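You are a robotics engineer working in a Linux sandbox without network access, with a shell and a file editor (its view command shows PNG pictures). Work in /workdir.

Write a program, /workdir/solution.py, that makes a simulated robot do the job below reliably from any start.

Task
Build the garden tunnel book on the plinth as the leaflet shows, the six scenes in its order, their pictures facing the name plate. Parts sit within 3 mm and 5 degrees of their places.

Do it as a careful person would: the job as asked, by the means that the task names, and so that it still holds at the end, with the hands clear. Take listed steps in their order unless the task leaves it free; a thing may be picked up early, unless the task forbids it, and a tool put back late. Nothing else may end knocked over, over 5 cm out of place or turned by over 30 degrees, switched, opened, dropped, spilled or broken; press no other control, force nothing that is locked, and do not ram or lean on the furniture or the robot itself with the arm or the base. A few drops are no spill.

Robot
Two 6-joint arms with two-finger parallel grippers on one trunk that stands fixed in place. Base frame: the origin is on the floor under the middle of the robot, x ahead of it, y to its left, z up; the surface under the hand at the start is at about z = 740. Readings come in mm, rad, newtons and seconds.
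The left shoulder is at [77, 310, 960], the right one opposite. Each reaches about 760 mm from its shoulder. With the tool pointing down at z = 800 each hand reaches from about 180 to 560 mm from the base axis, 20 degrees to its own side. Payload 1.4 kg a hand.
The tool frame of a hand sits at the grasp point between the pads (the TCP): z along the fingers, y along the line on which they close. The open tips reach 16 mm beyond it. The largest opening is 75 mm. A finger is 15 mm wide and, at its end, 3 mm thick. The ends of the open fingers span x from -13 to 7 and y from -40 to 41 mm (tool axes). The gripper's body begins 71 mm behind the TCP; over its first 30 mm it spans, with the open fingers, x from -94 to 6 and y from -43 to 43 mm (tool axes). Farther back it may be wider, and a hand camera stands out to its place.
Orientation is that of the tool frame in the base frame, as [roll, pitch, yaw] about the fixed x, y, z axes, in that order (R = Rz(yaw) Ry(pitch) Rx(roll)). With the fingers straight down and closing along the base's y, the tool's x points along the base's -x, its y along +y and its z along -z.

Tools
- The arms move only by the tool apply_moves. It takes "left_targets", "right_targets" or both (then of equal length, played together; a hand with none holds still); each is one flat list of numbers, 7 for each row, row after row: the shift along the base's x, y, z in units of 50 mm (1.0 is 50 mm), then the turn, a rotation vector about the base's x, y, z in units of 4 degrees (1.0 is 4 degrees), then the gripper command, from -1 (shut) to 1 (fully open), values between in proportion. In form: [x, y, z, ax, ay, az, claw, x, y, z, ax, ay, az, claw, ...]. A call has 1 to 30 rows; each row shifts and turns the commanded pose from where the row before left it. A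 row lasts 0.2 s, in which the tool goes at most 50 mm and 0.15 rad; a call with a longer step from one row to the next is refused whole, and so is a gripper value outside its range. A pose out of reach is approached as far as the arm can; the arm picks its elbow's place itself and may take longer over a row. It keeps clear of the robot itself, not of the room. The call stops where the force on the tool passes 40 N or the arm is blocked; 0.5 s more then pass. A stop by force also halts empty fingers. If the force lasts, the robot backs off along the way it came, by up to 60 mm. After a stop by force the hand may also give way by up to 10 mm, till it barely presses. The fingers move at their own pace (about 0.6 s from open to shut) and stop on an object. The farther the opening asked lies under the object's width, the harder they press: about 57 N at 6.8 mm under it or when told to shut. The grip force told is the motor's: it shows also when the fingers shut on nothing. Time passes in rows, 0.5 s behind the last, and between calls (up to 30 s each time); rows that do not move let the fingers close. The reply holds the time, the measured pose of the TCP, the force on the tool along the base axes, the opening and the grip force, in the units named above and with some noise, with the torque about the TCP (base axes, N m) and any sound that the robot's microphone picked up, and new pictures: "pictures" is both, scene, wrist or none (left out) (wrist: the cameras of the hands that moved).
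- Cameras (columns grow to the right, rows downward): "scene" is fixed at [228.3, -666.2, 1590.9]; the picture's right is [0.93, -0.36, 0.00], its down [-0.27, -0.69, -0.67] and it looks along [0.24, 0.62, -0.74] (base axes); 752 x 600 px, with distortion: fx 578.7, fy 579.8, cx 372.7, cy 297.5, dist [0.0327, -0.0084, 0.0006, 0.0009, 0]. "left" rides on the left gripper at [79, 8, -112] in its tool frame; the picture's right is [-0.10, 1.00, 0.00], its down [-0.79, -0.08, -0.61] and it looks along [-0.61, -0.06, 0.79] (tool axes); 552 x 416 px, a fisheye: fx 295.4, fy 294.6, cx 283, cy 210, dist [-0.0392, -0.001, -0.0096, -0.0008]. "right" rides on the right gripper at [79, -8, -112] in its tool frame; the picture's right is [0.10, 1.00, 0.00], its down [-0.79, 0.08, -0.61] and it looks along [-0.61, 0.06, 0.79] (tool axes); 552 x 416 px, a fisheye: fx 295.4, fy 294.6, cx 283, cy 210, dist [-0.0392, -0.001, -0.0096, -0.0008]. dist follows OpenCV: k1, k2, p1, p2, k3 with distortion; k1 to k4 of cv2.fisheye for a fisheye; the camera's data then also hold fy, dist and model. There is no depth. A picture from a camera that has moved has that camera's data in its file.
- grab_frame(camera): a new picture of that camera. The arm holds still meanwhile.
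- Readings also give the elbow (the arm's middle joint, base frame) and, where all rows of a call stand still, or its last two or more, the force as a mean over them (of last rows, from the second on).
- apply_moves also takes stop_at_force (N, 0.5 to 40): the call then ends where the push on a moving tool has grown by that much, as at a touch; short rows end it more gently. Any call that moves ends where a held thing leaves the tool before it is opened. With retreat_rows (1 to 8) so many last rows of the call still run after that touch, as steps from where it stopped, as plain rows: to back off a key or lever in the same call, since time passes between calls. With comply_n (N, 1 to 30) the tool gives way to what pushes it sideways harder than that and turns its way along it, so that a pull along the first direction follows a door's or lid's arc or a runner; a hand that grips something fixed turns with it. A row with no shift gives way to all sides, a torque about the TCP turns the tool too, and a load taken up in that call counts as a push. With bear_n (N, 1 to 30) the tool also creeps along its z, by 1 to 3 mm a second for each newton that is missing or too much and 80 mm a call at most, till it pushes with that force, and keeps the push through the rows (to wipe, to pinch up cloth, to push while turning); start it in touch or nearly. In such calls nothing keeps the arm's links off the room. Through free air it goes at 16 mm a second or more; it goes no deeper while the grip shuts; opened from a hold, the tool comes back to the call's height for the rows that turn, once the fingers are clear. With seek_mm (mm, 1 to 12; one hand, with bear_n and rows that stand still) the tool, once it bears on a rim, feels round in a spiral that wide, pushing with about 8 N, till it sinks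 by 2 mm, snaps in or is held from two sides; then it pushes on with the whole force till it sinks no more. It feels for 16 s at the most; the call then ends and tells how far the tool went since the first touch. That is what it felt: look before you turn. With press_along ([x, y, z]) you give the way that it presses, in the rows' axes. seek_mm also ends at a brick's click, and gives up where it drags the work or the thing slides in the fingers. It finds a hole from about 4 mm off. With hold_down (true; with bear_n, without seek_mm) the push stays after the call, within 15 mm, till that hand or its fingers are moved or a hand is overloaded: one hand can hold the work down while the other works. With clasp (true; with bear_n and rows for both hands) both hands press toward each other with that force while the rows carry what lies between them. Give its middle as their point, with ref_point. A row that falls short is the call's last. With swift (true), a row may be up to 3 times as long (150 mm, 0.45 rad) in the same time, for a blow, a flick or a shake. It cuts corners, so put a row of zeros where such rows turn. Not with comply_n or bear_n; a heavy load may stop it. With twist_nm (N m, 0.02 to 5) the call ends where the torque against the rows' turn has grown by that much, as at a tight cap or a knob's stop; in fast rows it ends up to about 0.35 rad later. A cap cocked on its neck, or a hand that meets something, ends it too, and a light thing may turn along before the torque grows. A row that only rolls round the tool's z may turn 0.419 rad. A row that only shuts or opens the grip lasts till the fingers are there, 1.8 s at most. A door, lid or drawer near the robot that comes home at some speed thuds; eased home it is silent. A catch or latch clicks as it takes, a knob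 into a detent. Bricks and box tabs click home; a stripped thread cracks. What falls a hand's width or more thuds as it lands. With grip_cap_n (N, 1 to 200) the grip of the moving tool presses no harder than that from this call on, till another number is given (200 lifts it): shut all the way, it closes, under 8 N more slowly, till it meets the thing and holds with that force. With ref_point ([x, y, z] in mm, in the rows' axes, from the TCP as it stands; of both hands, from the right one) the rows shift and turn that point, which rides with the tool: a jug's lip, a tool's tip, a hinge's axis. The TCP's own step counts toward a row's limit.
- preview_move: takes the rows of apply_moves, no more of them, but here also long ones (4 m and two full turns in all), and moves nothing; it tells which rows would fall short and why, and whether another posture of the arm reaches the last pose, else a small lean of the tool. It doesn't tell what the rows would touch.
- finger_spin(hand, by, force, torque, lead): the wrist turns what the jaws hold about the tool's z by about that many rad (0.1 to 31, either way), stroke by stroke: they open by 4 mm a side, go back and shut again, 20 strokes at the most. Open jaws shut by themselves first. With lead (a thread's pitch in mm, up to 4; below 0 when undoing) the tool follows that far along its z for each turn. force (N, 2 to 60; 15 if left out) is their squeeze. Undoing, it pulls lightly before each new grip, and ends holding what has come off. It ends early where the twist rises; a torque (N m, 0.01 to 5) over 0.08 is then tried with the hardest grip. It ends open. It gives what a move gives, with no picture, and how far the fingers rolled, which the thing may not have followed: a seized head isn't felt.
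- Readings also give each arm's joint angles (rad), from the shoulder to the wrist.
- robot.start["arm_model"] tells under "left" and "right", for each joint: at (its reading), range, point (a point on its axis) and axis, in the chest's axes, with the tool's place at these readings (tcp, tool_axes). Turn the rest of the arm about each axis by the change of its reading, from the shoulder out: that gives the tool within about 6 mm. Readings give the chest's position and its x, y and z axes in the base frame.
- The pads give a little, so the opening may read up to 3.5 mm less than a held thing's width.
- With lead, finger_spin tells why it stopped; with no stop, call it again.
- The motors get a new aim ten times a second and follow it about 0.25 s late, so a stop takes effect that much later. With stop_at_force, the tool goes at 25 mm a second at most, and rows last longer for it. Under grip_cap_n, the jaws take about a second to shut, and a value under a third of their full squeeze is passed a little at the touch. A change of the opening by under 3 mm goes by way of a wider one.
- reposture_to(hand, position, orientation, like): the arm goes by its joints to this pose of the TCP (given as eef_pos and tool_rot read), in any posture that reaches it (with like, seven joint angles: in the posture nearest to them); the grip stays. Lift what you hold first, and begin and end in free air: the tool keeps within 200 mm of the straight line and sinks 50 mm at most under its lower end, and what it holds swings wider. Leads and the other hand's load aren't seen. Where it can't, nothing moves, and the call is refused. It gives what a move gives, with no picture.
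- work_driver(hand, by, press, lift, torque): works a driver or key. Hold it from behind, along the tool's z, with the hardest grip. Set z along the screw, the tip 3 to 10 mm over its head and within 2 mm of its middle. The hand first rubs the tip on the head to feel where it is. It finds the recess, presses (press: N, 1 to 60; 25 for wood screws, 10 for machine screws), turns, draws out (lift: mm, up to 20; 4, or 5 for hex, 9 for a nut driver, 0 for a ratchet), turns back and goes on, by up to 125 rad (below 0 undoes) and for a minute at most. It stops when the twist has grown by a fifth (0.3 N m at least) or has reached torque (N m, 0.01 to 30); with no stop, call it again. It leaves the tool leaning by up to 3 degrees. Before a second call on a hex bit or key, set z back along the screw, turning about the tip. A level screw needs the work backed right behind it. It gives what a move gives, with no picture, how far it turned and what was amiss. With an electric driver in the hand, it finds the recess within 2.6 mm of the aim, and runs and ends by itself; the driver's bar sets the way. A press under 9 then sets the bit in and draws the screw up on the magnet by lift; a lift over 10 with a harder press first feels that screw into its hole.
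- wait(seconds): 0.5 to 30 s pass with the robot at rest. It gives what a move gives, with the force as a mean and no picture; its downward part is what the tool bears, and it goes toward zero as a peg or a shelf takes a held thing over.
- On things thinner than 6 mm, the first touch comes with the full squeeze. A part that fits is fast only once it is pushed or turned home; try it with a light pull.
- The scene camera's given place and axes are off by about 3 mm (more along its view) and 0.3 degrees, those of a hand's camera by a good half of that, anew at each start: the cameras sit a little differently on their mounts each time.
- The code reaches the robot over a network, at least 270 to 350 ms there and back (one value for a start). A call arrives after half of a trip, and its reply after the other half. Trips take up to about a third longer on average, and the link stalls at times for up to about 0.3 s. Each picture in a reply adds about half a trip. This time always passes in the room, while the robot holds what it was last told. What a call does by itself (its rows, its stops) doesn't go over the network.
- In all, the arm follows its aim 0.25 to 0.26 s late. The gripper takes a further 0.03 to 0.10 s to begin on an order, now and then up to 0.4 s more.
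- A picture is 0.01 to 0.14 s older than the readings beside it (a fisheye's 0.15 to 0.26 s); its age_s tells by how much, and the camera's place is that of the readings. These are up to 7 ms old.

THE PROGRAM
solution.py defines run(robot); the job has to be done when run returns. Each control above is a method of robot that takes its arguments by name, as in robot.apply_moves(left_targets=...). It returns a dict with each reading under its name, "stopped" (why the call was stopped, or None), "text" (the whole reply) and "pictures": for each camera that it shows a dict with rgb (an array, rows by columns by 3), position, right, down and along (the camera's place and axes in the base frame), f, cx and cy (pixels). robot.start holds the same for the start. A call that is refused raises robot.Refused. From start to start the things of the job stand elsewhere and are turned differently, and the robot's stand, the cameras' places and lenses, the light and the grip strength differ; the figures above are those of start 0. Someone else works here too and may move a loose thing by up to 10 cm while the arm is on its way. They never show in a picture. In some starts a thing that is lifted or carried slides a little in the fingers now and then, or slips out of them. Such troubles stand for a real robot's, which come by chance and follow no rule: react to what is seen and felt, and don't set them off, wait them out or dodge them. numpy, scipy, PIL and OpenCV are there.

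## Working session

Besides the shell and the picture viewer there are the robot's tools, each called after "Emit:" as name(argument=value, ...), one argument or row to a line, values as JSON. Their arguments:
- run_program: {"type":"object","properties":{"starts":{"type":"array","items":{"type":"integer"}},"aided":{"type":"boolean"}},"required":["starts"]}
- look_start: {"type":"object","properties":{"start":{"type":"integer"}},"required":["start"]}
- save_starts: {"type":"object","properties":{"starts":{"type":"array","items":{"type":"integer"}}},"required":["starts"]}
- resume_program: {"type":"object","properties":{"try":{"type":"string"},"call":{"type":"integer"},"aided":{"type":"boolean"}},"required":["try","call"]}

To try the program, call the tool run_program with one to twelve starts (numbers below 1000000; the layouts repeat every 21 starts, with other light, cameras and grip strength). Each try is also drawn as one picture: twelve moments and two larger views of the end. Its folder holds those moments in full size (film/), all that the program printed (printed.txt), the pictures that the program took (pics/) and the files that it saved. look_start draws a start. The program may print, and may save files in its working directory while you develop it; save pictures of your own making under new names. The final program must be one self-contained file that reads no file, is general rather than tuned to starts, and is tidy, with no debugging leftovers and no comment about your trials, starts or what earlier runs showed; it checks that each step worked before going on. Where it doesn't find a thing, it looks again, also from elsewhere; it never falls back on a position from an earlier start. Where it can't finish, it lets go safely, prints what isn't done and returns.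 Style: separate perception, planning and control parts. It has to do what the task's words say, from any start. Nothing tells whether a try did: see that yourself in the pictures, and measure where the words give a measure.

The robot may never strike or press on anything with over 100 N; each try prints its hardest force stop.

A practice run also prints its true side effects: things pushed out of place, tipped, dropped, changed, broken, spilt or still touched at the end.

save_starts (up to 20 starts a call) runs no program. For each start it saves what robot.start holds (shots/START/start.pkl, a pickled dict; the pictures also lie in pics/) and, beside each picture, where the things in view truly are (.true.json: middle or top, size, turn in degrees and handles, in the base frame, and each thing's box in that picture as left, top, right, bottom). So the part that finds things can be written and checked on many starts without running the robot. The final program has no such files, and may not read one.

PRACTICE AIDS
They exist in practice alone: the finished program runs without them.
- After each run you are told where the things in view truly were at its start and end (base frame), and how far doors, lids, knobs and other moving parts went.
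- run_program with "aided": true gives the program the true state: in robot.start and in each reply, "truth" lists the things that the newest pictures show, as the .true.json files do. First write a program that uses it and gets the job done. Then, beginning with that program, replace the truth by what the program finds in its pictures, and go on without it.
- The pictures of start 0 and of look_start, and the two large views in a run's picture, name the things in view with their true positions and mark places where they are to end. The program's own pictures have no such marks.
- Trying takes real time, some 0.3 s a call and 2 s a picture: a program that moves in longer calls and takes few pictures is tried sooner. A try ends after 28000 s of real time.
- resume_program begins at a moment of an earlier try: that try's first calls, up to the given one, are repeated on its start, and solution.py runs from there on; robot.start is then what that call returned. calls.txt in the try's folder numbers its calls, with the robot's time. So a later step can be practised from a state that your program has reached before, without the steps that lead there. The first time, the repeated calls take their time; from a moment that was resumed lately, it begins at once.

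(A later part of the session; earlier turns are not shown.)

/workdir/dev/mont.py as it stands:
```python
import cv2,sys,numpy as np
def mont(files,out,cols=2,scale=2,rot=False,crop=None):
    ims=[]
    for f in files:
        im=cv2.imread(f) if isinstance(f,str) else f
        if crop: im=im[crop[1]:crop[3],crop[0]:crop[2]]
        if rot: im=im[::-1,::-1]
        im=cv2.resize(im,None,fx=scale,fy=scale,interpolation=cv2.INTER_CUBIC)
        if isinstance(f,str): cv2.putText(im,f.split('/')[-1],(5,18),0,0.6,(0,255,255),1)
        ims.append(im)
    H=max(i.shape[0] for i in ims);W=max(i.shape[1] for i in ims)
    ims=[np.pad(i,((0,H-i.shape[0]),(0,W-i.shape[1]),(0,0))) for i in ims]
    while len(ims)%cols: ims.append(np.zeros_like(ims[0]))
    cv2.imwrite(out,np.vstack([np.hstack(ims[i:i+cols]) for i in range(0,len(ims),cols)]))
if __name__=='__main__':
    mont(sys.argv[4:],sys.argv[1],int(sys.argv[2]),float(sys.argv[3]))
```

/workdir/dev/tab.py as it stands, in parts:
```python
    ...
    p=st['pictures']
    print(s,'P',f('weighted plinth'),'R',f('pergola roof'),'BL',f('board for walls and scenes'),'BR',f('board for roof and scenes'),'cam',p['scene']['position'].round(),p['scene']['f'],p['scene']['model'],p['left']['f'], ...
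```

View /workdir/dev/v/a.png

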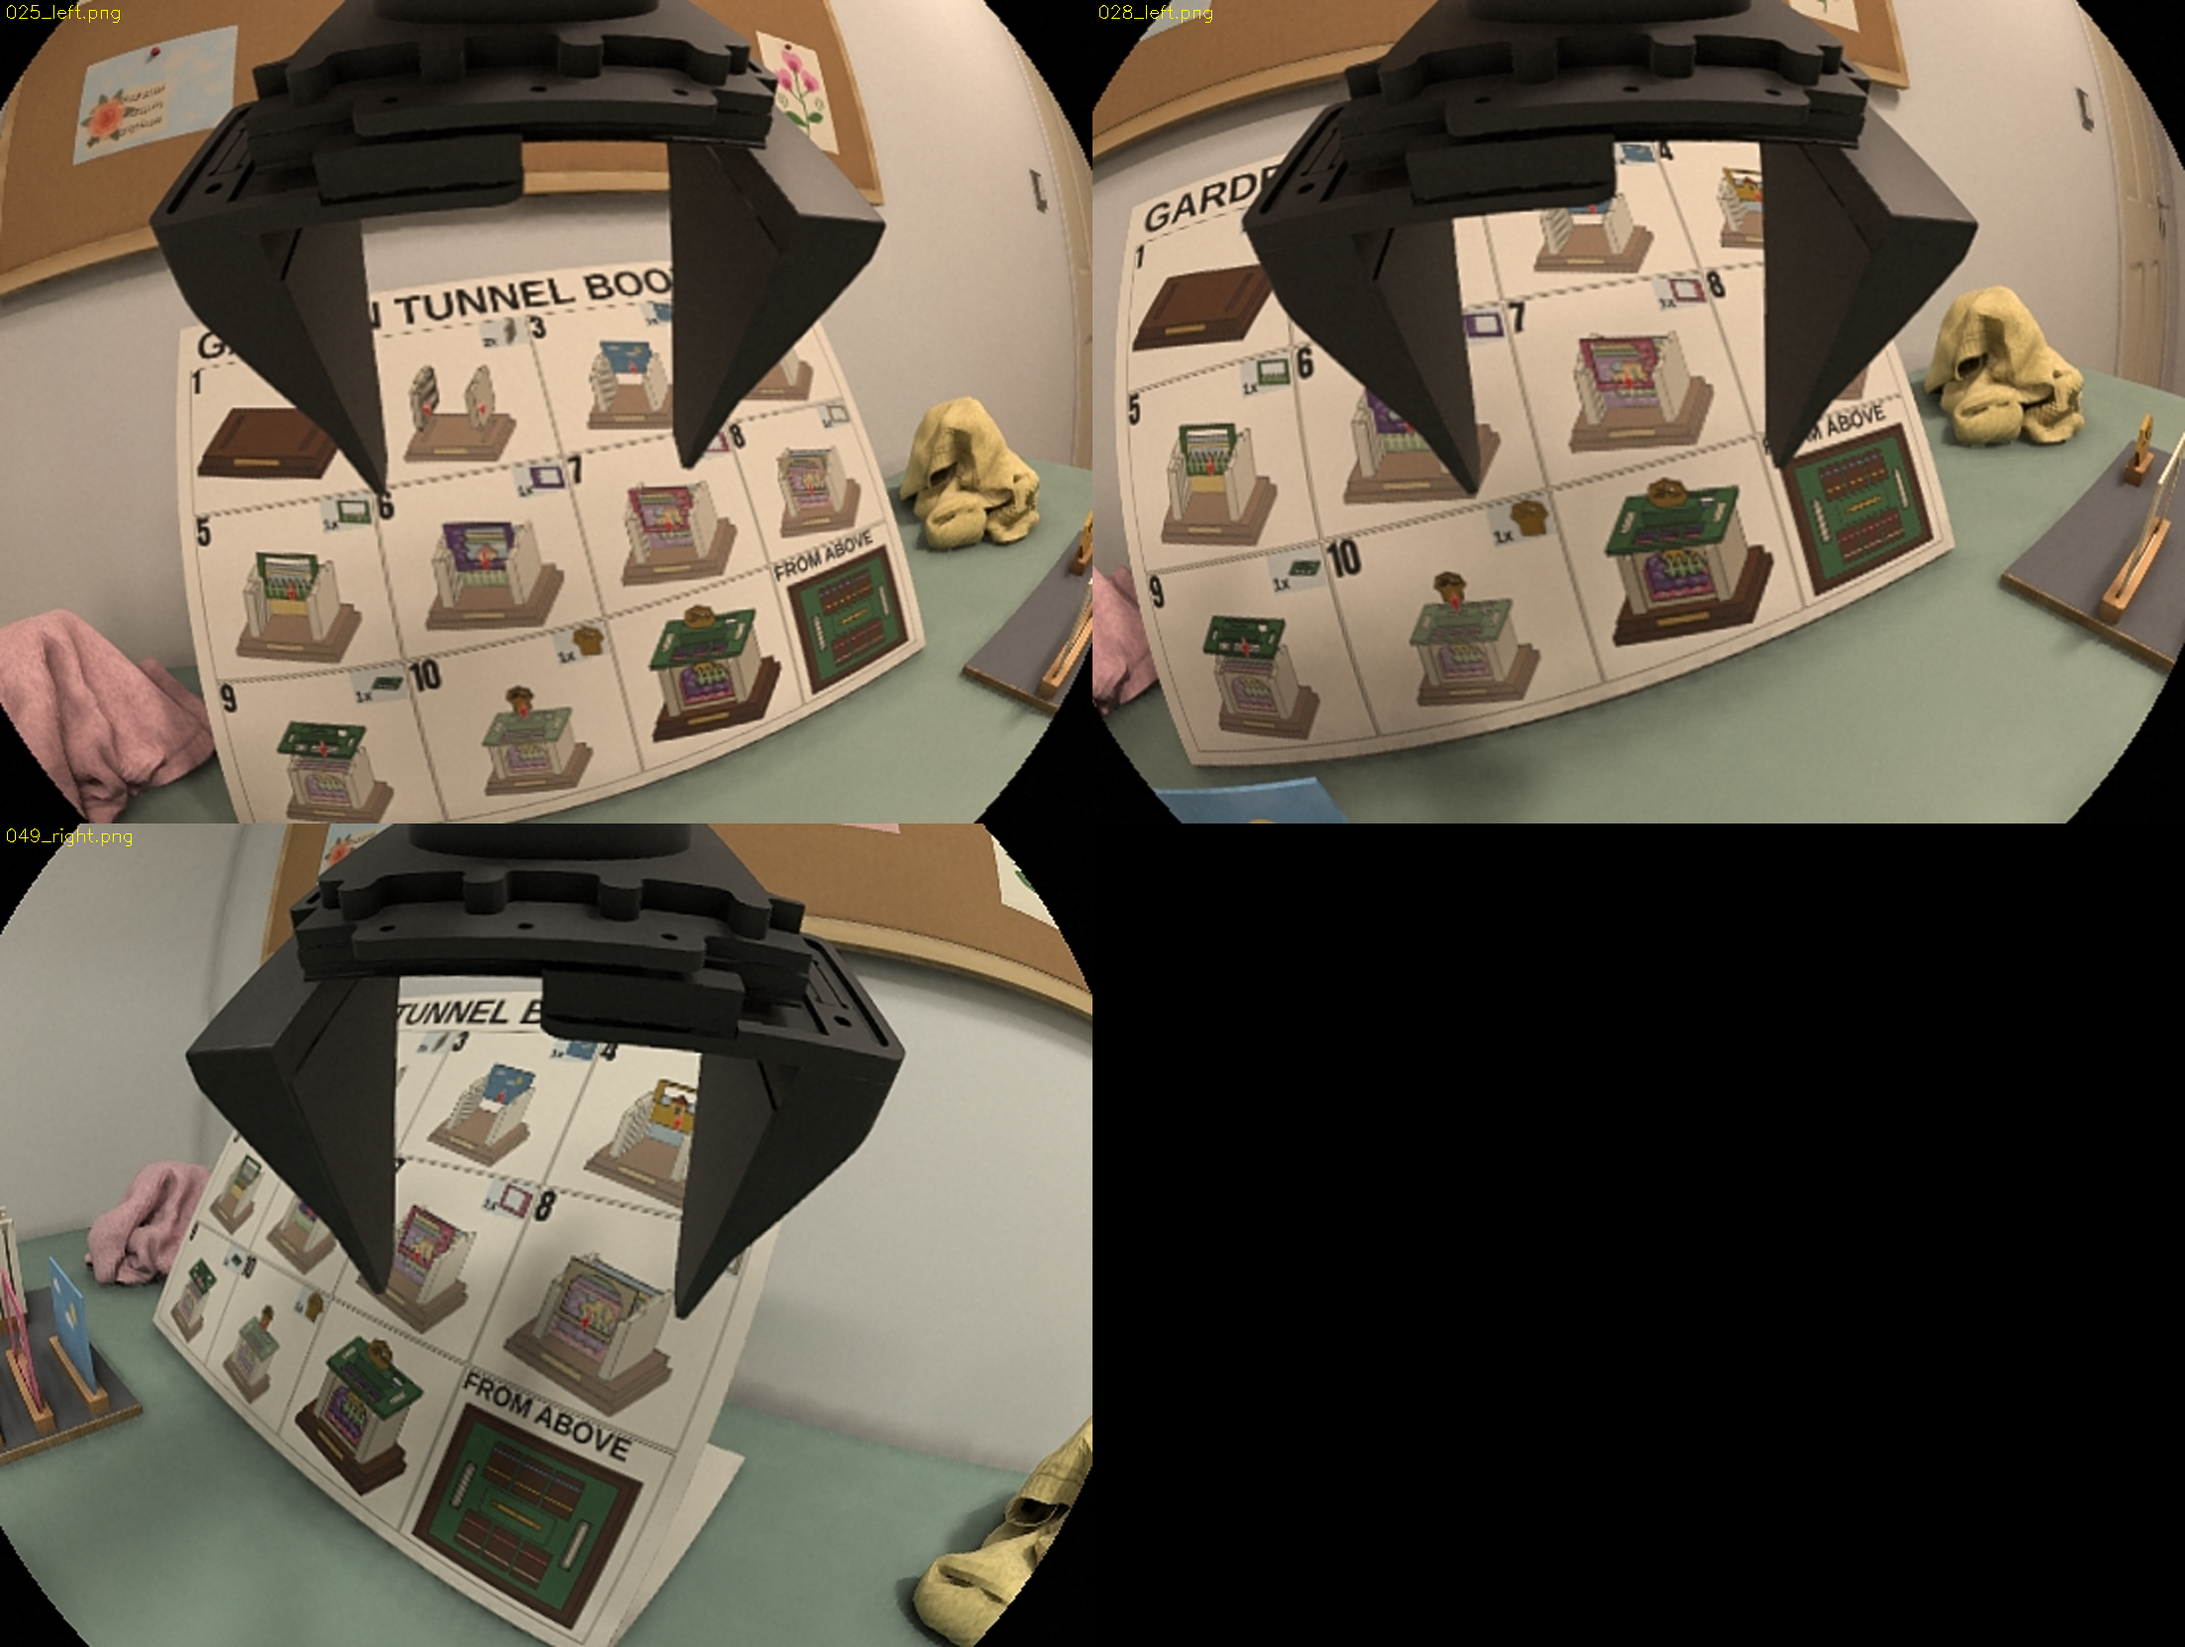

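```bash
cd /workdir; cat > dev/zoom.py <<'E'
import cv2,sys,numpy as np
def zoom(f,x0,y0,x1,y1,s,gamma=1.0,grid=10):
    im=cv2.imread(f) if isinstance(f,str) else f
    c=im[y0:y1,x0:x1].astype(np.float32)/255
    c=(np.clip(c,0,1)**gamma*255).astype(np.uint8)
    c=cv2.resize(c,None,fx=s,fy=s,interpolation=cv2.INTER_CUBIC)
    for x in range((x0//grid+1)*grid,x1,grid):
        X=int((x-x0+.5)*s); cv2.line(c,(X,0),(X,8),(0,255,255),1); 
        if x%(2*grid)==0: cv2.putText(c,str(x),(X-14,22),0,0.45,(0,255,255),1)
        for y in range((y0//grid+1)*grid,y1,grid): cv2.circle(c,(X,int((y-y0+.5)*s)),1,(0,255,255),-1)
    for y in range((y0//grid+1)*grid,y1,grid):
        Y=int((y-y0+.5)*s); cv2.line(c,(0,Y),(8,Y),(0,255,255),1)
        if y%(2*grid)==0: cv2.putText(c,str(y),(10,Y+5),0,0.45,(0,255,255),1)
    return c
if __name__=='__main__':
    a=sys.argv
    cv2.imwrite(a[1],zoom(a[2],*map(int,a[3:8]),float(a[8]) if len(a)>8 else 1))
E
p=runs/004_start10/pics; python3 dev/zoom.py dev/v/a.png $p/020_left.png 100 40 400 230 5 0.7;  python3 dev/zoom.py dev/v/b.png $p/005_left.png 200 80 380 270 7 1; python3 dev/zoom.py dev/v/c.png $p/032_right.png 170 50 390 220 6 0.8
```

```text
(no output)
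```

View /workdir/dev/v/a.png

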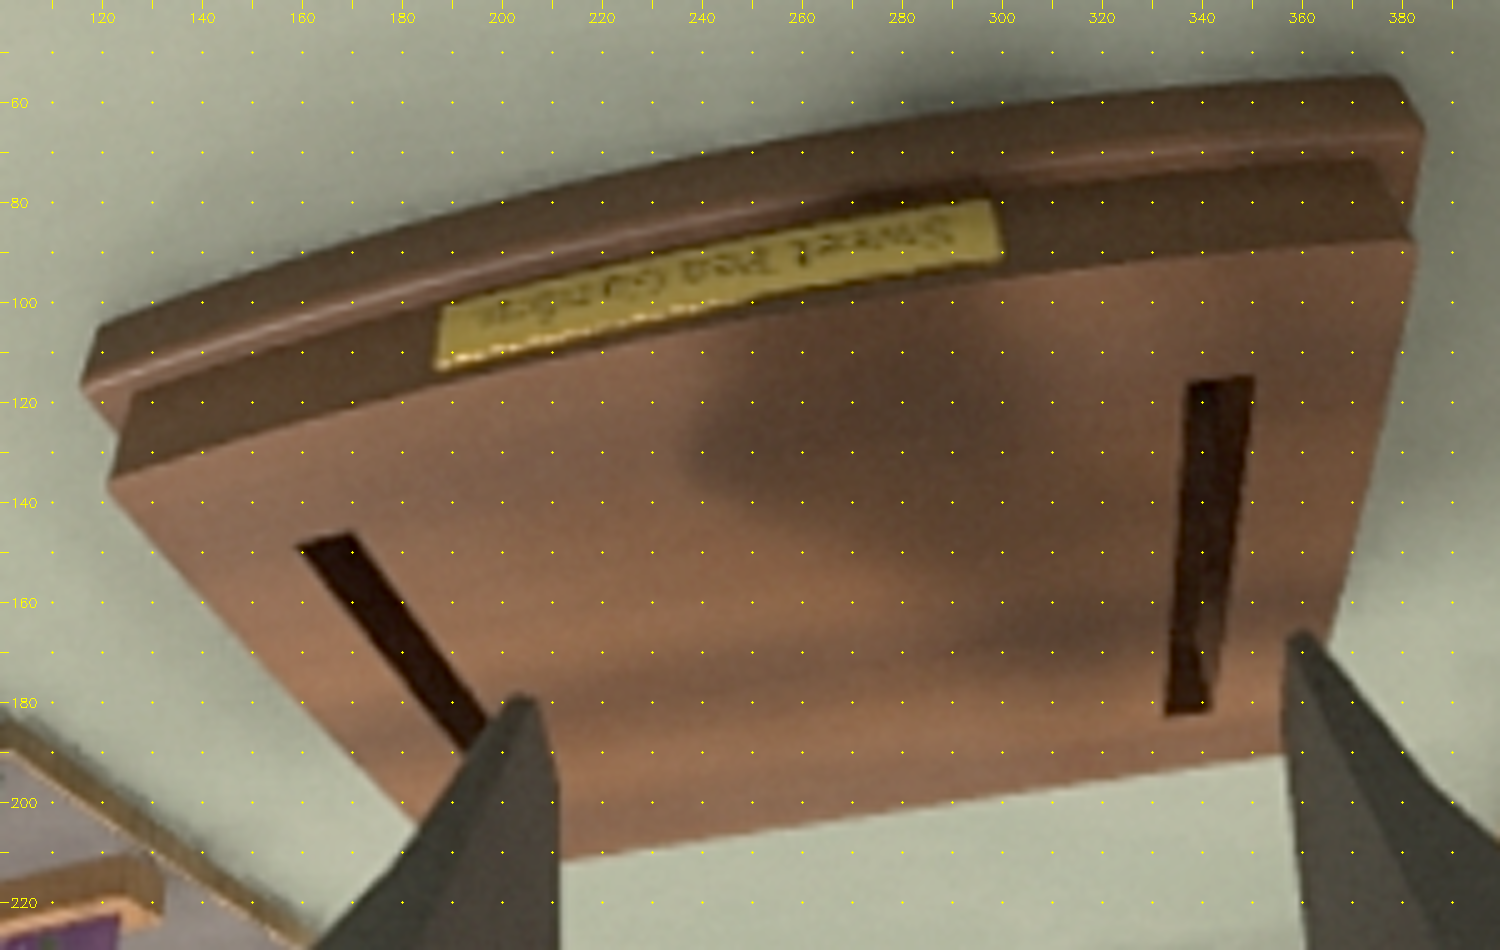

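View /workdir/dev/v/b.png

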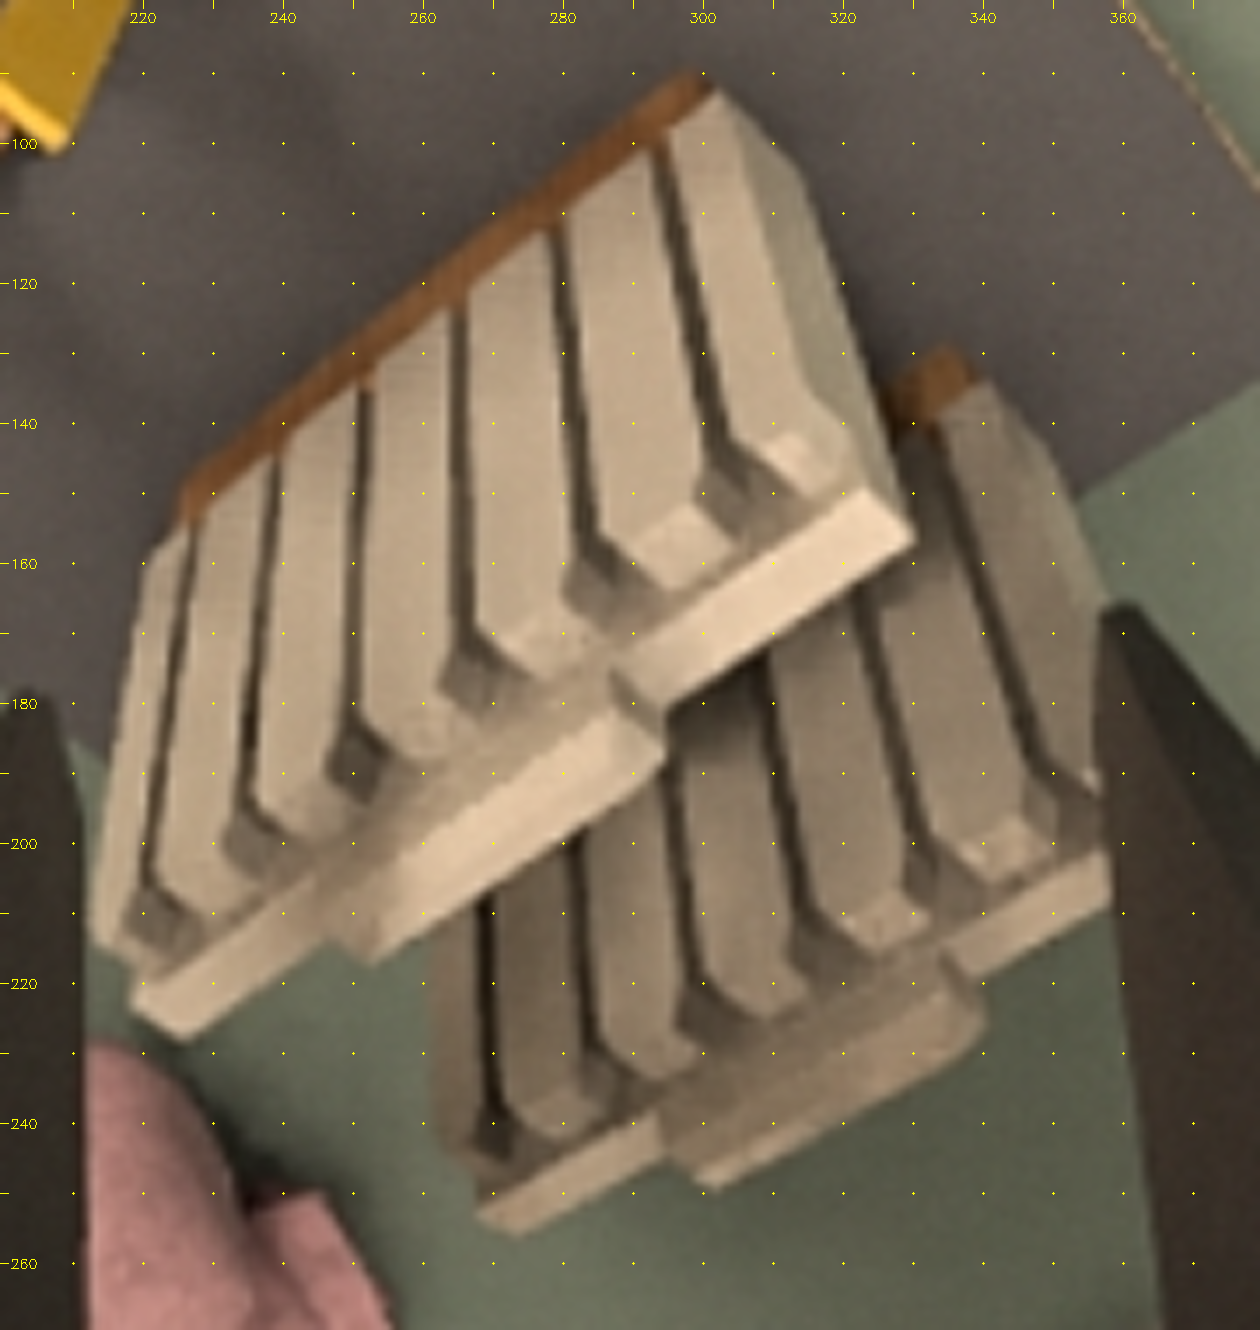

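View /workdir/dev/v/c.png

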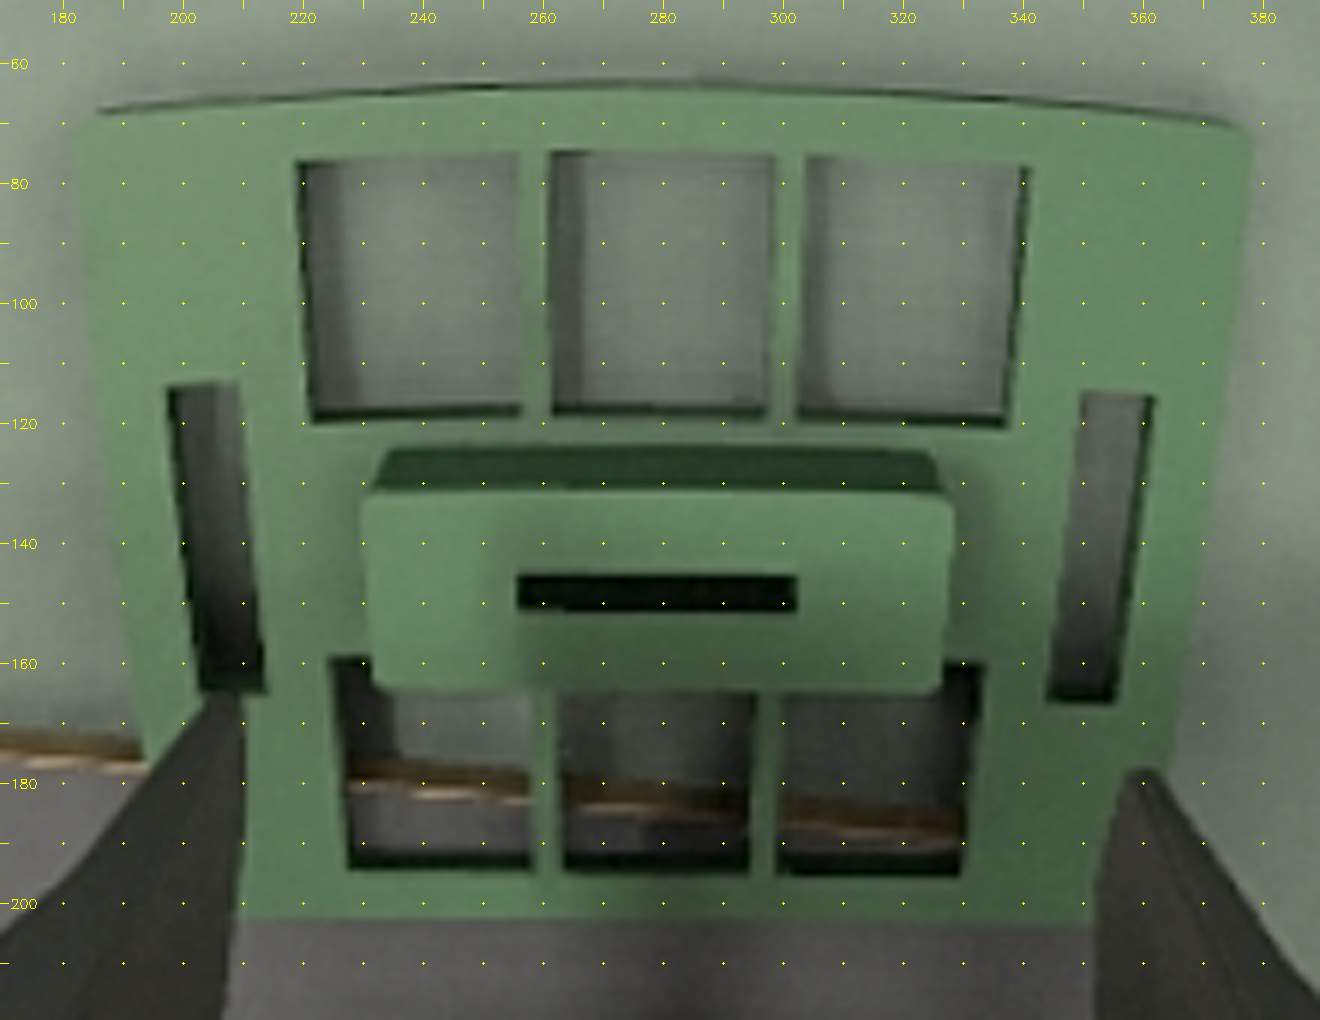

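```bash
cd /workdir; cat > dev/geo.py <<'E'
import numpy as np, cv2
from scipy.spatial import ConvexHull
from scipy.spatial.transform import Rotation

def frame(rot=np.eye(3), pos=(0,0,0)):
    T=np.eye(4); T[:3,:3]=rot; T[:3,3]=pos; return T
def shift(x=0.,y=0.,z=0.): return frame(pos=(x,y,z))
def turn(axis,deg): return frame(Rotation.from_euler(axis,deg,degrees=True).as_matrix())
def inv(T): return frame(T[:3,:3].T,-T[:3,:3].T@T[:3,3])
def apply(T,P): return np.asarray(P,float)@T[:3,:3].T+T[:3,3]
def step(v): return frame(cv2.Rodrigues(np.radians(np.asarray(v[3:],float)))[0],v[:3])
def unstep(T): return np.r_[T[:3,3],np.degrees(Rotation.from_matrix(T[:3,:3]).as_rotvec())]

class Picture:
    def __init__(s,d):
        s.rgb=d['rgb'].astype(np.float32); s.f=np.array([d['f'],d['fy']]); s.c=np.array([d['cx'],d['cy']])
        s.k=np.array(d['dist'],float); s.fish=d['model']=='fisheye'
        R=np.array([d['right'],d['down'],d['along']],float).T
        s.pose=frame(Rotation.from_matrix(R).as_matrix(),d['position'])
    def project(s,P):
        k=s.k
        if s.fish:
            r=np.hypot(P[...,0],P[...,1])+1e-9; t=np.minimum(np.arctan2(r,P[...,2]),1.3); u=t*t
            return P[...,:2]*(t*(1+u*(k[0]+u*(k[1]+u*(k[2]+u*k[3]))))/r)[...,None]*s.f+s.c
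        z=np.maximum(P[...,2],1e-3); x,y=P[...,0]/z,P[...,1]/z; u=np.minimum(x*x+y*y,3); g=1+u*(k[0]+u*(k[1]+u*k[4]))
        return np.stack([x*g+2*k[2]*x*y+k[3]*(u+2*x*x),y*g+k[2]*(u+2*y*y)+2*k[3]*x*y],-1)*s.f+s.c
    def rays(s,uv):
        uv=np.asarray(uv,float); p=(uv-s.c)/s.f; k=s.k
        if s.fish:
            d=np.linalg.norm(p,axis=-1)+1e-9; t=d.copy()
            for _ in range(8):
                u=np.minimum(t,1.3)**2; t=d/(1+u*(k[0]+u*(k[1]+u*(k[2]+u*k[3]))))
            return np.concatenate([p*(np.sin(t)/d)[...,None],np.cos(t)[...,None]],-1)
        P=np.concatenate([p,np.ones(p.shape[:-1]+(1,))],-1)
        for _ in range(6): P[...,:2]+=(uv-s.project(P))/s.f
        return P/np.linalg.norm(P,axis=-1,keepdims=True)
def load(path):
    import json
    d=json.load(open(path.replace('.png','.json'))); d['rgb']=cv2.imread(path)[...,::-1].copy(); return Picture(d)
def onplane(pic,T,uv,axis,val):
    r=pic.rays(np.array(uv,float))@T[:3,:3].T; o=T[:3,3]
    return o+r*((val-o[axis])/r[...,axis])[...,None]
E
cat > dev/m1.py <<'E'
import sys; sys.path.insert(0,'dev')
from geo import *
from scipy.optimize import least_squares
np.set_printoptions(precision=1,suppress=True,linewidth=150)
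p='runs/004_start10/pics/'
pic=load(p+'020_left.png')
P=shift(428,11,740)@turn('z',-93)
T0=inv(P)@pic.pose
# image left = robot right = plinth local +x
obs=np.array([(119,105),(378,55),(115.5,116),(384.5,64),(121,136),(383,87.5),(126.5,118),(373.5,72),(158.5,149),(170,146),(337,116),(350,115),(332.5,183),(342,181.5)])
def pts(d):
    h,a,b,xi,xo,l=d
    return np.array([(80,-64,0),(-80,-64,0),(80,-64,h),(-80,-64,h),(a,-b,26),(-a,-b,26),(a,-b,h),(-a,-b,h),(xo,-l,26),(xi,-l,26),(-xi,-l,26),(-xo,-l,26),(-xi,l,26),(-xo,l,26)])
def res(x): return (pic.project(apply(inv(T0@step(x[:6])),pts(x[6:])))-obs).ravel()
r=least_squares(res,[0]*6+[12,75,59,49,57,40]); print(r.x,np.abs(r.fun).max())
T=T0@step(r.x[:6]); print(onplane(pic,T,[(188,100),(186,113),(298,79),(300,91)],1,-r.x[8]-1))
print(onplane(pic,T,[(212,211.5),(356,190.5)],2,26))
pic=load(p+'032_right.png')
T0=inv(shift(393,-217,745)@turn('z',-84)@turn('x',5))@pic.pose
obs=np.array([(181.5,68.5),(378.5,70),(197,114),(209.5,113),(202.5,165),(214,165),(349.5,115),(362,115.5),(344,166.5),(355.5,167),(218.5,76),(341,77.5),(221,120),(337.5,121),(224.5,159),(333.5,160),(227.5,194.5),(329.5,196)])
def pts(d):
    xi,xo,l,wx,w0,w1=d
    return np.array([(66,-54,6),(-66,-54,6),(xo,-l,6),(xi,-l,6),(xo,l,6),(xi,l,6),(-xi,-l,6),(-xo,-l,6),(-xi,l,6),(-xo,l,6),(wx,-w1,6),(-wx,-w1,6),(wx,-w0,6),(-wx,-w0,6),(wx,w0,6),(-wx,w0,6),(wx,w1,6),(-wx,w1,6)])
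def res(x): return np.r_[(pic.project(apply(inv(T0@step(x[:6])),pts(x[6:])))-obs).ravel(),pic_back(x)]
def pic_back(x): return [(onplane(pic,T0@step(x[:6]),[(280,203.3)],2,6)[0,1]-54)]
r=least_squares(res,[0]*6+[49,57,20,40,15,46]); print(r.x,np.abs(r.fun).max())
T=T0@step(r.x[:6]); print(onplane(pic,T,[(256.5,75),(261,75),(299,75),(303.5,75.5),(234,124.5),(325,125)],2,6)); print(onplane(pic,T,[(229.5,131),(328.5,131.5),(231,164.5),(326.5,165),(255.5,145),(302,145.5),(255.5,151.5),(302,152)],2,22))
pic=load(p+'005_left.png')
T0=inv(shift(536,325,749)@turn('z',-89))@pic.pose
# wall local: +x = ribs side (robot -y), +y = robot +x ; origin plate mid, z=0 foot
obs=np.array([(323,149),(330.5,156),(218,222),(226,228.5),(302,92),(313,102.5),(221,160),(286.5,173),(294,180),(287.5,180),(294.5,187),(252.5,217.5),(303.5,143.5),(310.5,137),(318.5,149.5),(285,156),(292.5,154),(299,151),(211.5,214.5)])
def pts(d):
    t,zt,zb,ty,tz,ty2,zr=d
    return np.array([(t/2,-50,zt),(-t/2,-50,zt),(t/2,50,zt),(-t/2,50,zt),(15-t/2,-50,zb),(-t/2,-50,zb),(15-t/2,50,zb),(t/2,-ty,zt),(-t/2,-ty,zt),(t/2-1,-ty2,99),(-t/2+1,-ty2,99),(-t/2+1,ty2,99)])
def res(x): return np.r_[(pic.project(apply(inv(T0@step(x[:6])),pts(x[6:])))-obs[:12]).ravel(),(x[8]-12)*.3,x[:6]*.01,(x[12]-80)]
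r=least_squares(res,[0]*6+[7,88,12,20,99,18,80]); print(r.x,r.fun)
T=T0@step(r.x[:6]); print(onplane(pic,T,[(294.5,99),(292,101),(280,110.5),(277.5,112),(266,122),(264,123.5),(252.5,133),(250.5,135),(239.5,143.5),(237.5,145),(228,153.5),(226,155),(303.5,143.5),(300,146),(285,156),(282,158),(298,152),(291,158),(315,139),(309.5,142.5)],0,15-r.x[6]/2))
E
python3 dev/m1.py
```

```text
[10.5 -0.3  2.2  1.5 -2.   5.  10.9 74.1 59.7 49.7 57.5 40. ] 1.1264753034145372
[[ 31.1 -60.7  12.6]
 [ 31.3 -60.7  23. ]
 [-30.5 -60.7  13.1]
 [-30.  -60.7  23. ]]
[[ 54.8  57.6  26. ]
 [-71.5  59.5  26. ]]
[ 0.7 -6.5  0.3 -2.2  0.2 -0.7 48.2 57.3 20.2 40.1 15.1 46.4] 0.5563079497545687
[[ 15.  -46.3   6. ]
 [ 12.  -46.2   6. ]
 [-12.6 -46.5   6. ]
 [-15.5 -46.2   6. ]
 [ 31.2 -11.2   6. ]
 [-31.6 -11.6   6. ]]
[[ 31.6 -12.   22. ]
 [-31.8 -12.4  22. ]
 [ 32.1  12.3  22. ]
 [-32.4  11.8  22. ]
 [ 15.   -2.   22. ]
 [-15.2  -2.   22. ]
 [ 15.1   2.7  22. ]
 [-15.4   2.7  22. ]]
[ 4.2 -2.  -2.8  0.9 -1.7  4.7  8.8 91.7 14.4 20.1 99.  20.1 80. ] [-0.7 -1.4 -0.1 -0.1 -0.1  1.1  0.5 -0.2 -0.1 -0.1  0.1  1.1 -0.1 -1.1 -0.3  0.2  0.8  0.4  0.5  1.3  0.3 -0.1 -0.8 -1.1  0.7  0.  -0.  -0.   0.
 -0.   0.   0. ]
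[[ 10.6 -41.6  16.9]
 [ 10.6 -38.9  17. ]
 [ 10.6 -25.6  17. ]
 [ 10.6 -22.8  16.1]
 [ 10.6  -9.4  17.3]
 [ 10.6  -7.   17.1]
 [ 10.6   7.   17. ]
 [ 10.6   9.5  17.5]
 [ 10.6  23.8  16. ]
 [ 10.6  26.5  15.6]
 [ 10.6  39.6  16. ]
 [ 10.6  42.5  15.5]
 [ 10.6 -40.9  84.6]
 [ 10.6 -38.   84.5]
 [ 10.6 -25.3  83.4]
 [ 10.6 -22.6  83.2]
 [ 10.6 -35.7  89.1]
 [ 10.6 -29.8  89.9]
 [ 10.6 -49.6  88.4]
 [ 10.6 -45.3  87.9]]
```

```bash
cd /workdir; cat >> dev/geo.py <<'E'

COL=dict(table=(135,160,135),board=(100,95,100),wood=(135,88,62),holder=(215,150,90),wall=(225,210,185),roof=(85,140,85),
 blue=(95,140,185),yellow=(215,170,40),green=(70,140,50),purple=(95,50,125),pink=(205,85,120),cream=(215,200,165),gold=(185,135,35),
 brass=(250,215,80),grip=(50,50,47),hole=(35,20,13),groove=(105,92,75),roofhole=(14,24,14),edge=(190,140,90))
def feat(rgb):
    l=np.log(np.asarray(rgb,np.float32)+12)
    return np.stack([l.mean(-1),2.0*(l[...,0]-l[...,1]),1.5*((l[...,0]+l[...,1])/2-l[...,2])],-1)
def box(m,x,y,z): return (m,[(a,b,c) for a in x for b in y for c in z])
def pm(a): return (-a,a)
class Shape:
    def __init__(s,pieces,gap=2.5,edges=True):
        planes=[];pts=[];tan=[];s.tag=[]
        s.verts=np.concatenate([np.array(v,float) for _,v in pieces]); s.lo=s.verts.min(0)-.1; s.hi=s.verts.max(0)+.1
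        s.col=np.array([COL[m] for m,_ in pieces],np.float32)
        for ip,(m,v) in enumerate(pieces):
            v=np.array(v,float); h=ConvexHull(v); planes.append(np.unique(h.equations.round(6)+0.,axis=0))
            for i,tri in enumerate(h.simplices):
                for k,j in enumerate(h.neighbors[i]):
                    if j>i and h.equations[i,:3]@h.equations[j,:3]<0.9999:
                        a,b=v[np.delete(tri,k)]; L=np.linalg.norm(b-a); n=int(round(L/gap))
                        for t in (np.arange(n)+.5)/max(n,1): pts.append(a+t*(b-a)); tan.append((b-a)/L); s.tag.append((ip,i,k,t))
        K=max(len(p) for p in planes)
        s.planes=np.array([np.r_[p,np.repeat(p[:1],K-len(p),0)] for p in planes],np.float32)
        s.pts=np.array(pts); s.tan=np.array(tan)
    def cast(s,o,d):
        t=np.full(len(d),np.inf); col=np.zeros((len(d),3),np.float32); nrm=np.zeros((len(d),3))
        with np.errstate(divide='ignore',invalid='ignore'):
            a,b=(s.lo-o)/d,(s.hi-o)/d
            idx=np.flatnonzero(np.maximum(np.minimum(a,b).max(1),0)<np.maximum(a,b).min(1))
            if len(idx):
                den=np.einsum('mkc,nc->nmk',s.planes[...,:3],d[idx].astype(np.float32),optimize=True)
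                tt=-(s.planes[...,:3]@o.astype(np.float32)+s.planes[...,3])/den
                ent=np.where(den<0,tt,-np.inf); k=ent.argmax(2); t0=ent.max(2); t1=np.where(den>0,tt,np.inf).min(2)
                t0=np.where((t0<t1)&(t0>0),t0,np.inf); m=t0.argmin(1); r=np.arange(len(idx))
                t[idx]=t0[r,m]; col[idx]=s.col[m]; nrm[idx]=s.planes[m,k[r,m],:3]
        return t,col,nrm
def cast(bodies,cam,rays):
    """bodies: list of (shape, world pose); returns depth, colour, body index"""
    d=rays@cam[:3,:3].T
    with np.errstate(divide='ignore'): t=np.where(d[:,2]<0,(739.9-cam[2,3])/d[:,2],1e6)
    col=np.tile(np.float32(COL['table']),(len(d),1)); who=np.full(len(d),-1)
    for i,(sh,T) in enumerate(bodies):
        L=inv(T)@cam; tt,c,n=sh.cast(L[:3,3],rays@L[:3,:3].T); hit=tt<t
        t[hit]=tt[hit]; who[hit]=i; col[hit]=c[hit]*(0.62+0.38*np.clip(n[hit]@T[2,:3],-.5,1))[:,None]
    return t,col,who
def render(pic,bodies,cam):
    h,w=pic.rgb.shape[:2]; uv=np.stack(np.meshgrid(np.arange(w),np.arange(h)),-1).reshape(-1,2)
    out=[cast(bodies,cam,pic.rays(uv[i:i+20000]))[1] for i in range(0,len(uv),20000)]
    return np.concatenate(out).reshape(h,w,3)

def plinth_shape(h=11,a=74,b=59.5,xi=49.5,xo=57.5,l=40,A=80,B=64,H=26):
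    P=[box('wood',pm(A),pm(B),(0,h)),box('wood',pm(a),pm(b),(h,H)),box('brass',pm(31),(-b-1,-b),(13,23))]
    P+=[box('hole',(s*xi,s*xo),pm(l),(H-1,H+.02)) for s in (-1,1)]
    return P
def wall_shape(t=7,W=15,hl=50,zb=14,zt=91,zr=88,zf=82,g=1.5,gf=4.3,pitch=16,ty=19.5,ty2=18,tx2=2,ztt=99,zc=96,by=39.5):
    # origin under the foot, plate middle; ribs toward +x
    h=t/2; P=[box('wall',pm(h),pm(hl),(zb,zt))]
    P.append(('wall',box('',pm(h),pm(ty),(zt,zc))[1]+box('',pm(tx2),pm(ty2),(ztt,))[1]))
    P.append(('wall',box('',pm(h),pm(by),(3,zb))[1]+box('',pm(2),pm(by-1.5),(0,))[1]))
    c=(np.arange(6)-2.5)*pitch
    for i in range(7):
        lo=(-hl,-hl) if i==0 else (c[i-1]+g,c[i-1]+gf); hi=(hl,hl) if i==6 else (c[i]-g,c[i]-gf)
        P.append(('wall',box('',(h,W-h),(lo[0],hi[0]),(zb,zf))[1]+box('',(h,W-h),(lo[1],hi[1]),(zr,))[1]))
    P+=[box('groove',(h,W-h-.05),(y-g,y+g),(zb,zf-4)) for y in c]
    return P
def roof_shape(A=66,B=54,t=6,xi=48.3,xo=57.3,l=20.2,wx=40,w0=15,w1=46.4,b0=12.3,b1=15.3,rx=32,ry=12,H=22,sx=15.2,sy=2.35):
    z=(0,t); P=[box('roof',pm(wx),pm(w0),z),box('roof',pm(rx),pm(ry),(t,H)),box('roofhole',pm(sx),pm(sy),(H-1,H+.02))]
    for s in (-1,1):
        P+=[box('roof',pm(wx),(s*w1,s*B),z),box('roof',(s*wx,s*xi),pm(B),z),box('roof',(s*xo,s*A),pm(B),z)]
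        for u in (-1,1): P+=[box('roof',(s*xi,s*xo),(u*l,u*B),z),box('roof',(s*b0,s*b1),(u*w0,u*w1),z)]
    return P

def sample(img,uv):
    uv=np.asarray(uv,np.float32); sh=uv.shape[:-1]; uv=uv.reshape(sh[0],-1,2)
    return cv2.remap(img,uv[...,0],uv[...,1],cv2.INTER_LINEAR,borderMode=cv2.BORDER_REPLICATE).reshape(*sh,-1)
def edge_points(pic,bodies,cam,which,mask=None):
    """visible edge samples of the bodies listed in which: (body, index, expected step)"""
    B=np.concatenate([np.full(len(bodies[i][0].pts),i) for i in which]); I=np.concatenate([np.arange(len(bodies[i][0].pts)) for i in which])
    P=np.concatenate([apply(inv(cam)@bodies[i][1],bodies[i][0].pts) for i in which]); D=np.concatenate([bodies[i][0].tan@(inv(cam)@bodies[i][1])[:3,:3].T for i in which])
    uv=pic.project(P); tg=pic.project(P+D)-uv; ln=np.linalg.norm(tg,axis=1)+1e-9; n=np.stack([-tg[:,1],tg[:,0]],1)/ln[:,None]
    h,w=pic.rgb.shape[:2]; dist=np.linalg.norm(P,axis=1)
    ok=(uv[:,0]>3)&(uv[:,0]<w-4)&(uv[:,1]>3)&(uv[:,1]<h-4)&(P[:,2]>0)&(np.linalg.norm(uv-pic.c,axis=1)<(283 if pic.fish else 1e4))
    if mask is not None: ok[ok]&=~mask[uv[ok,1].astype(int),uv[ok,0].astype(int)]
    k=np.flatnonzero(ok); t,_,_=cast(bodies,cam,P[k]/dist[k,None]); k=k[t>dist[k]-0.4]
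    _,c,_=cast(bodies,cam,pic.rays(np.concatenate([uv[k]+o*n[k] for o in (-1.6,-.4,.4,1.6)])))
    f=feat(c).reshape(4,-1,3); d=f[2]-f[1]; clean=np.linalg.norm(f[3]-f[0]-d,axis=1)<0.5*np.linalg.norm(d,axis=1)
    good=(np.linalg.norm(d,axis=1)>0.2)&clean
    k=k[good]; return B[k],I[k],uv[k],n[k],d[good],np.minimum(ln[k],1.)
def find_edges(pic,uv,n,d,L):
    s=np.arange(-L-2,L+2.01,.5); tg=np.stack([n[:,1],-n[:,0]],1)
    prof=sum(sample(pic.rgb,uv[:,None]+s[None,:,None]*n[:,None]+o*tg[:,None]) for o in (-1,0,1))/3
    F=feat(prof); st=F[:,4:]-F[:,:-4]; G=prof[:,4:]-prof[:,:-4]; s=s[2:-2]
    dn=np.linalg.norm(d,axis=1); q=np.einsum('nsc,nc->ns',st,d/dn[:,None]); cos=q/(np.linalg.norm(st,axis=2)+.02)
    g=np.linalg.norm(G,axis=2)*(q>0)
    peak=np.zeros_like(g,bool); peak[:,1:-1]=(g[:,1:-1]>g[:,:-2])&(g[:,1:-1]>=g[:,2:])
    off=np.zeros_like(g); off[:,1:-1]=.25*(g[:,2:]-g[:,:-2])/np.maximum(2*g[:,1:-1]-g[:,2:]-g[:,:-2],1e-6)
    qual=peak*np.clip((q-.04)/(.35*dn[:,None]),0,1)*np.clip((cos-.3)/.4,0,1)
    return s+np.clip(off,-.5,.5),qual
def pick(pos,qual,at,sig):
    w=qual*np.exp(-.5*((pos-at[:,None])/(1.5*sig))**2); j=w.argmax(1); r=np.arange(len(j))
    return pos[r,j],qual[r,j]
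def overlay(pic,uv,col=None,s=3,crop=None):
    im=cv2.resize(np.clip(pic.rgb[...,::-1],0,255).astype(np.uint8),None,fx=s,fy=s,interpolation=cv2.INTER_CUBIC)
    for i,p in enumerate(uv): cv2.circle(im,(int((p[0]+.5)*s*8-4),int((p[1]+.5)*s*8-4)),8,(0,255,255) if col is None else tuple(int(c) for c in col[i]),-1,cv2.LINE_AA,3)
    if crop=='auto':
        a=np.maximum((uv.min(0)-12)*s,0).astype(int); b=((uv.max(0)+12)*s).astype(int); im=im[a[1]:b[1],a[0]:b[0]]
    return im
def fit_cam(pic,bodies,cam,which,mask=None,sd=(8,8,8,3,3,3),sched=(14,10,7,5,3,2,1.2,.8,.6),about=150):
    """refine the camera pose; prior is about a point in front of the camera"""
    A=shift(0,0,about); x=np.zeros(6); cam0=cam
    for sig in sched:
        cam=cam0@A@step(x)@inv(A)
        B,I,uv,n,d,ln=edge_points(pic,bodies,cam,which,mask)
        W=np.array([apply(bodies[b][1],bodies[b][0].pts[i]) for b,i in zip(B,I)])
        pr=lambda x:((pic.project(apply(inv(cam0@A@step(x)@inv(A)),W))-uv)*n).sum(1)
        J=np.stack([(pr(x+e*.01)-pr(x))/.01 for e in np.eye(6)],1)
        pos,qual=find_edges(pic,uv,n,d,int(2.5*sig+2)); dx=np.zeros(6)
        for it in range(5):
            m,q=pick(pos,qual,J@dx,sig); r=m-J@dx; w=q*ln/(1+(r/sig)**2)**2/max(sig,.6)**2
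            dx=np.linalg.solve((J.T*w)@J+np.diag(1/np.square(sd)),(J.T*w)@m-x/np.square(sd))
        x=x+dx
    r=m-J@dx
    return cam0@A@step(x)@inv(A),dict(B=B,I=I,uv=uv+n*(J@dx)[:,None],obs=uv+n*m[:,None],n=n,r=r,q=q*ln,inl=((np.abs(r)<1)&(q>.3)).mean(),x=x)
def gripmask(pic):
    m=np.zeros(pic.rgb.shape[:2],np.uint8); return m>0
E
cat > dev/m2.py <<'E'
import sys; sys.path.insert(0,'dev')
from geo import *
from mont import mont
import time
np.set_printoptions(precision=1,suppress=True,linewidth=150)
p='runs/004_start10/pics/'
bodies=[(Shape(plinth_shape()),shift(428,11,740)@turn('z',-93))]
ims=[]
for f in ['010_left','015_left','017_left','020_left','023_left','032_right']:
    pic=load(p+f+'.png'); t=time.time()
    cam,o=fit_cam(pic,bodies,pic.pose,[0])
    print(f,o['x'],o['inl'],np.median(np.abs(o['r'])),time.time()-t)
    ims.append(overlay(pic,o['uv'],[(0,255,0) if abs(r)<.7 and q>.2 else (0,0,255) for r,q in zip(o['r'],o['q'])],2.5,'auto'))
mont(ims,'dev/v/a.png',3,1)
E
python3 dev/m2.py
```

```text
010_left [ 2.7 -3.3  3.5  1.9 -3.   4. ] 0.9588014981273408 0.1720261433287765 0.1111907958984375
015_left [ 5.3 -1.7  4.2  2.2 -3.4  3.4] 0.9040511727078892 0.19408286825227988 0.1047217845916748
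017_left [ 4.1 -2.3  3.5  1.9 -3.3  3.4] 0.8392857142857143 0.1682255302487034 0.10016226768493652
020_left [ 5.6 -4.9  2.2  1.1 -2.1  5. ] 0.7218543046357616 0.31037680713926774 0.12126898765563965
023_left [ 1.1 -5.   4.2  0.9 -3.2  2.7] 0.7593984962406015 0.37356160200514865 0.10172295570373535
032_right [-0.4  0.9 -1.7 -2.5  0.3 -0.8] 0.8641390205371248 0.2523032928248544 0.11825942993164062
```

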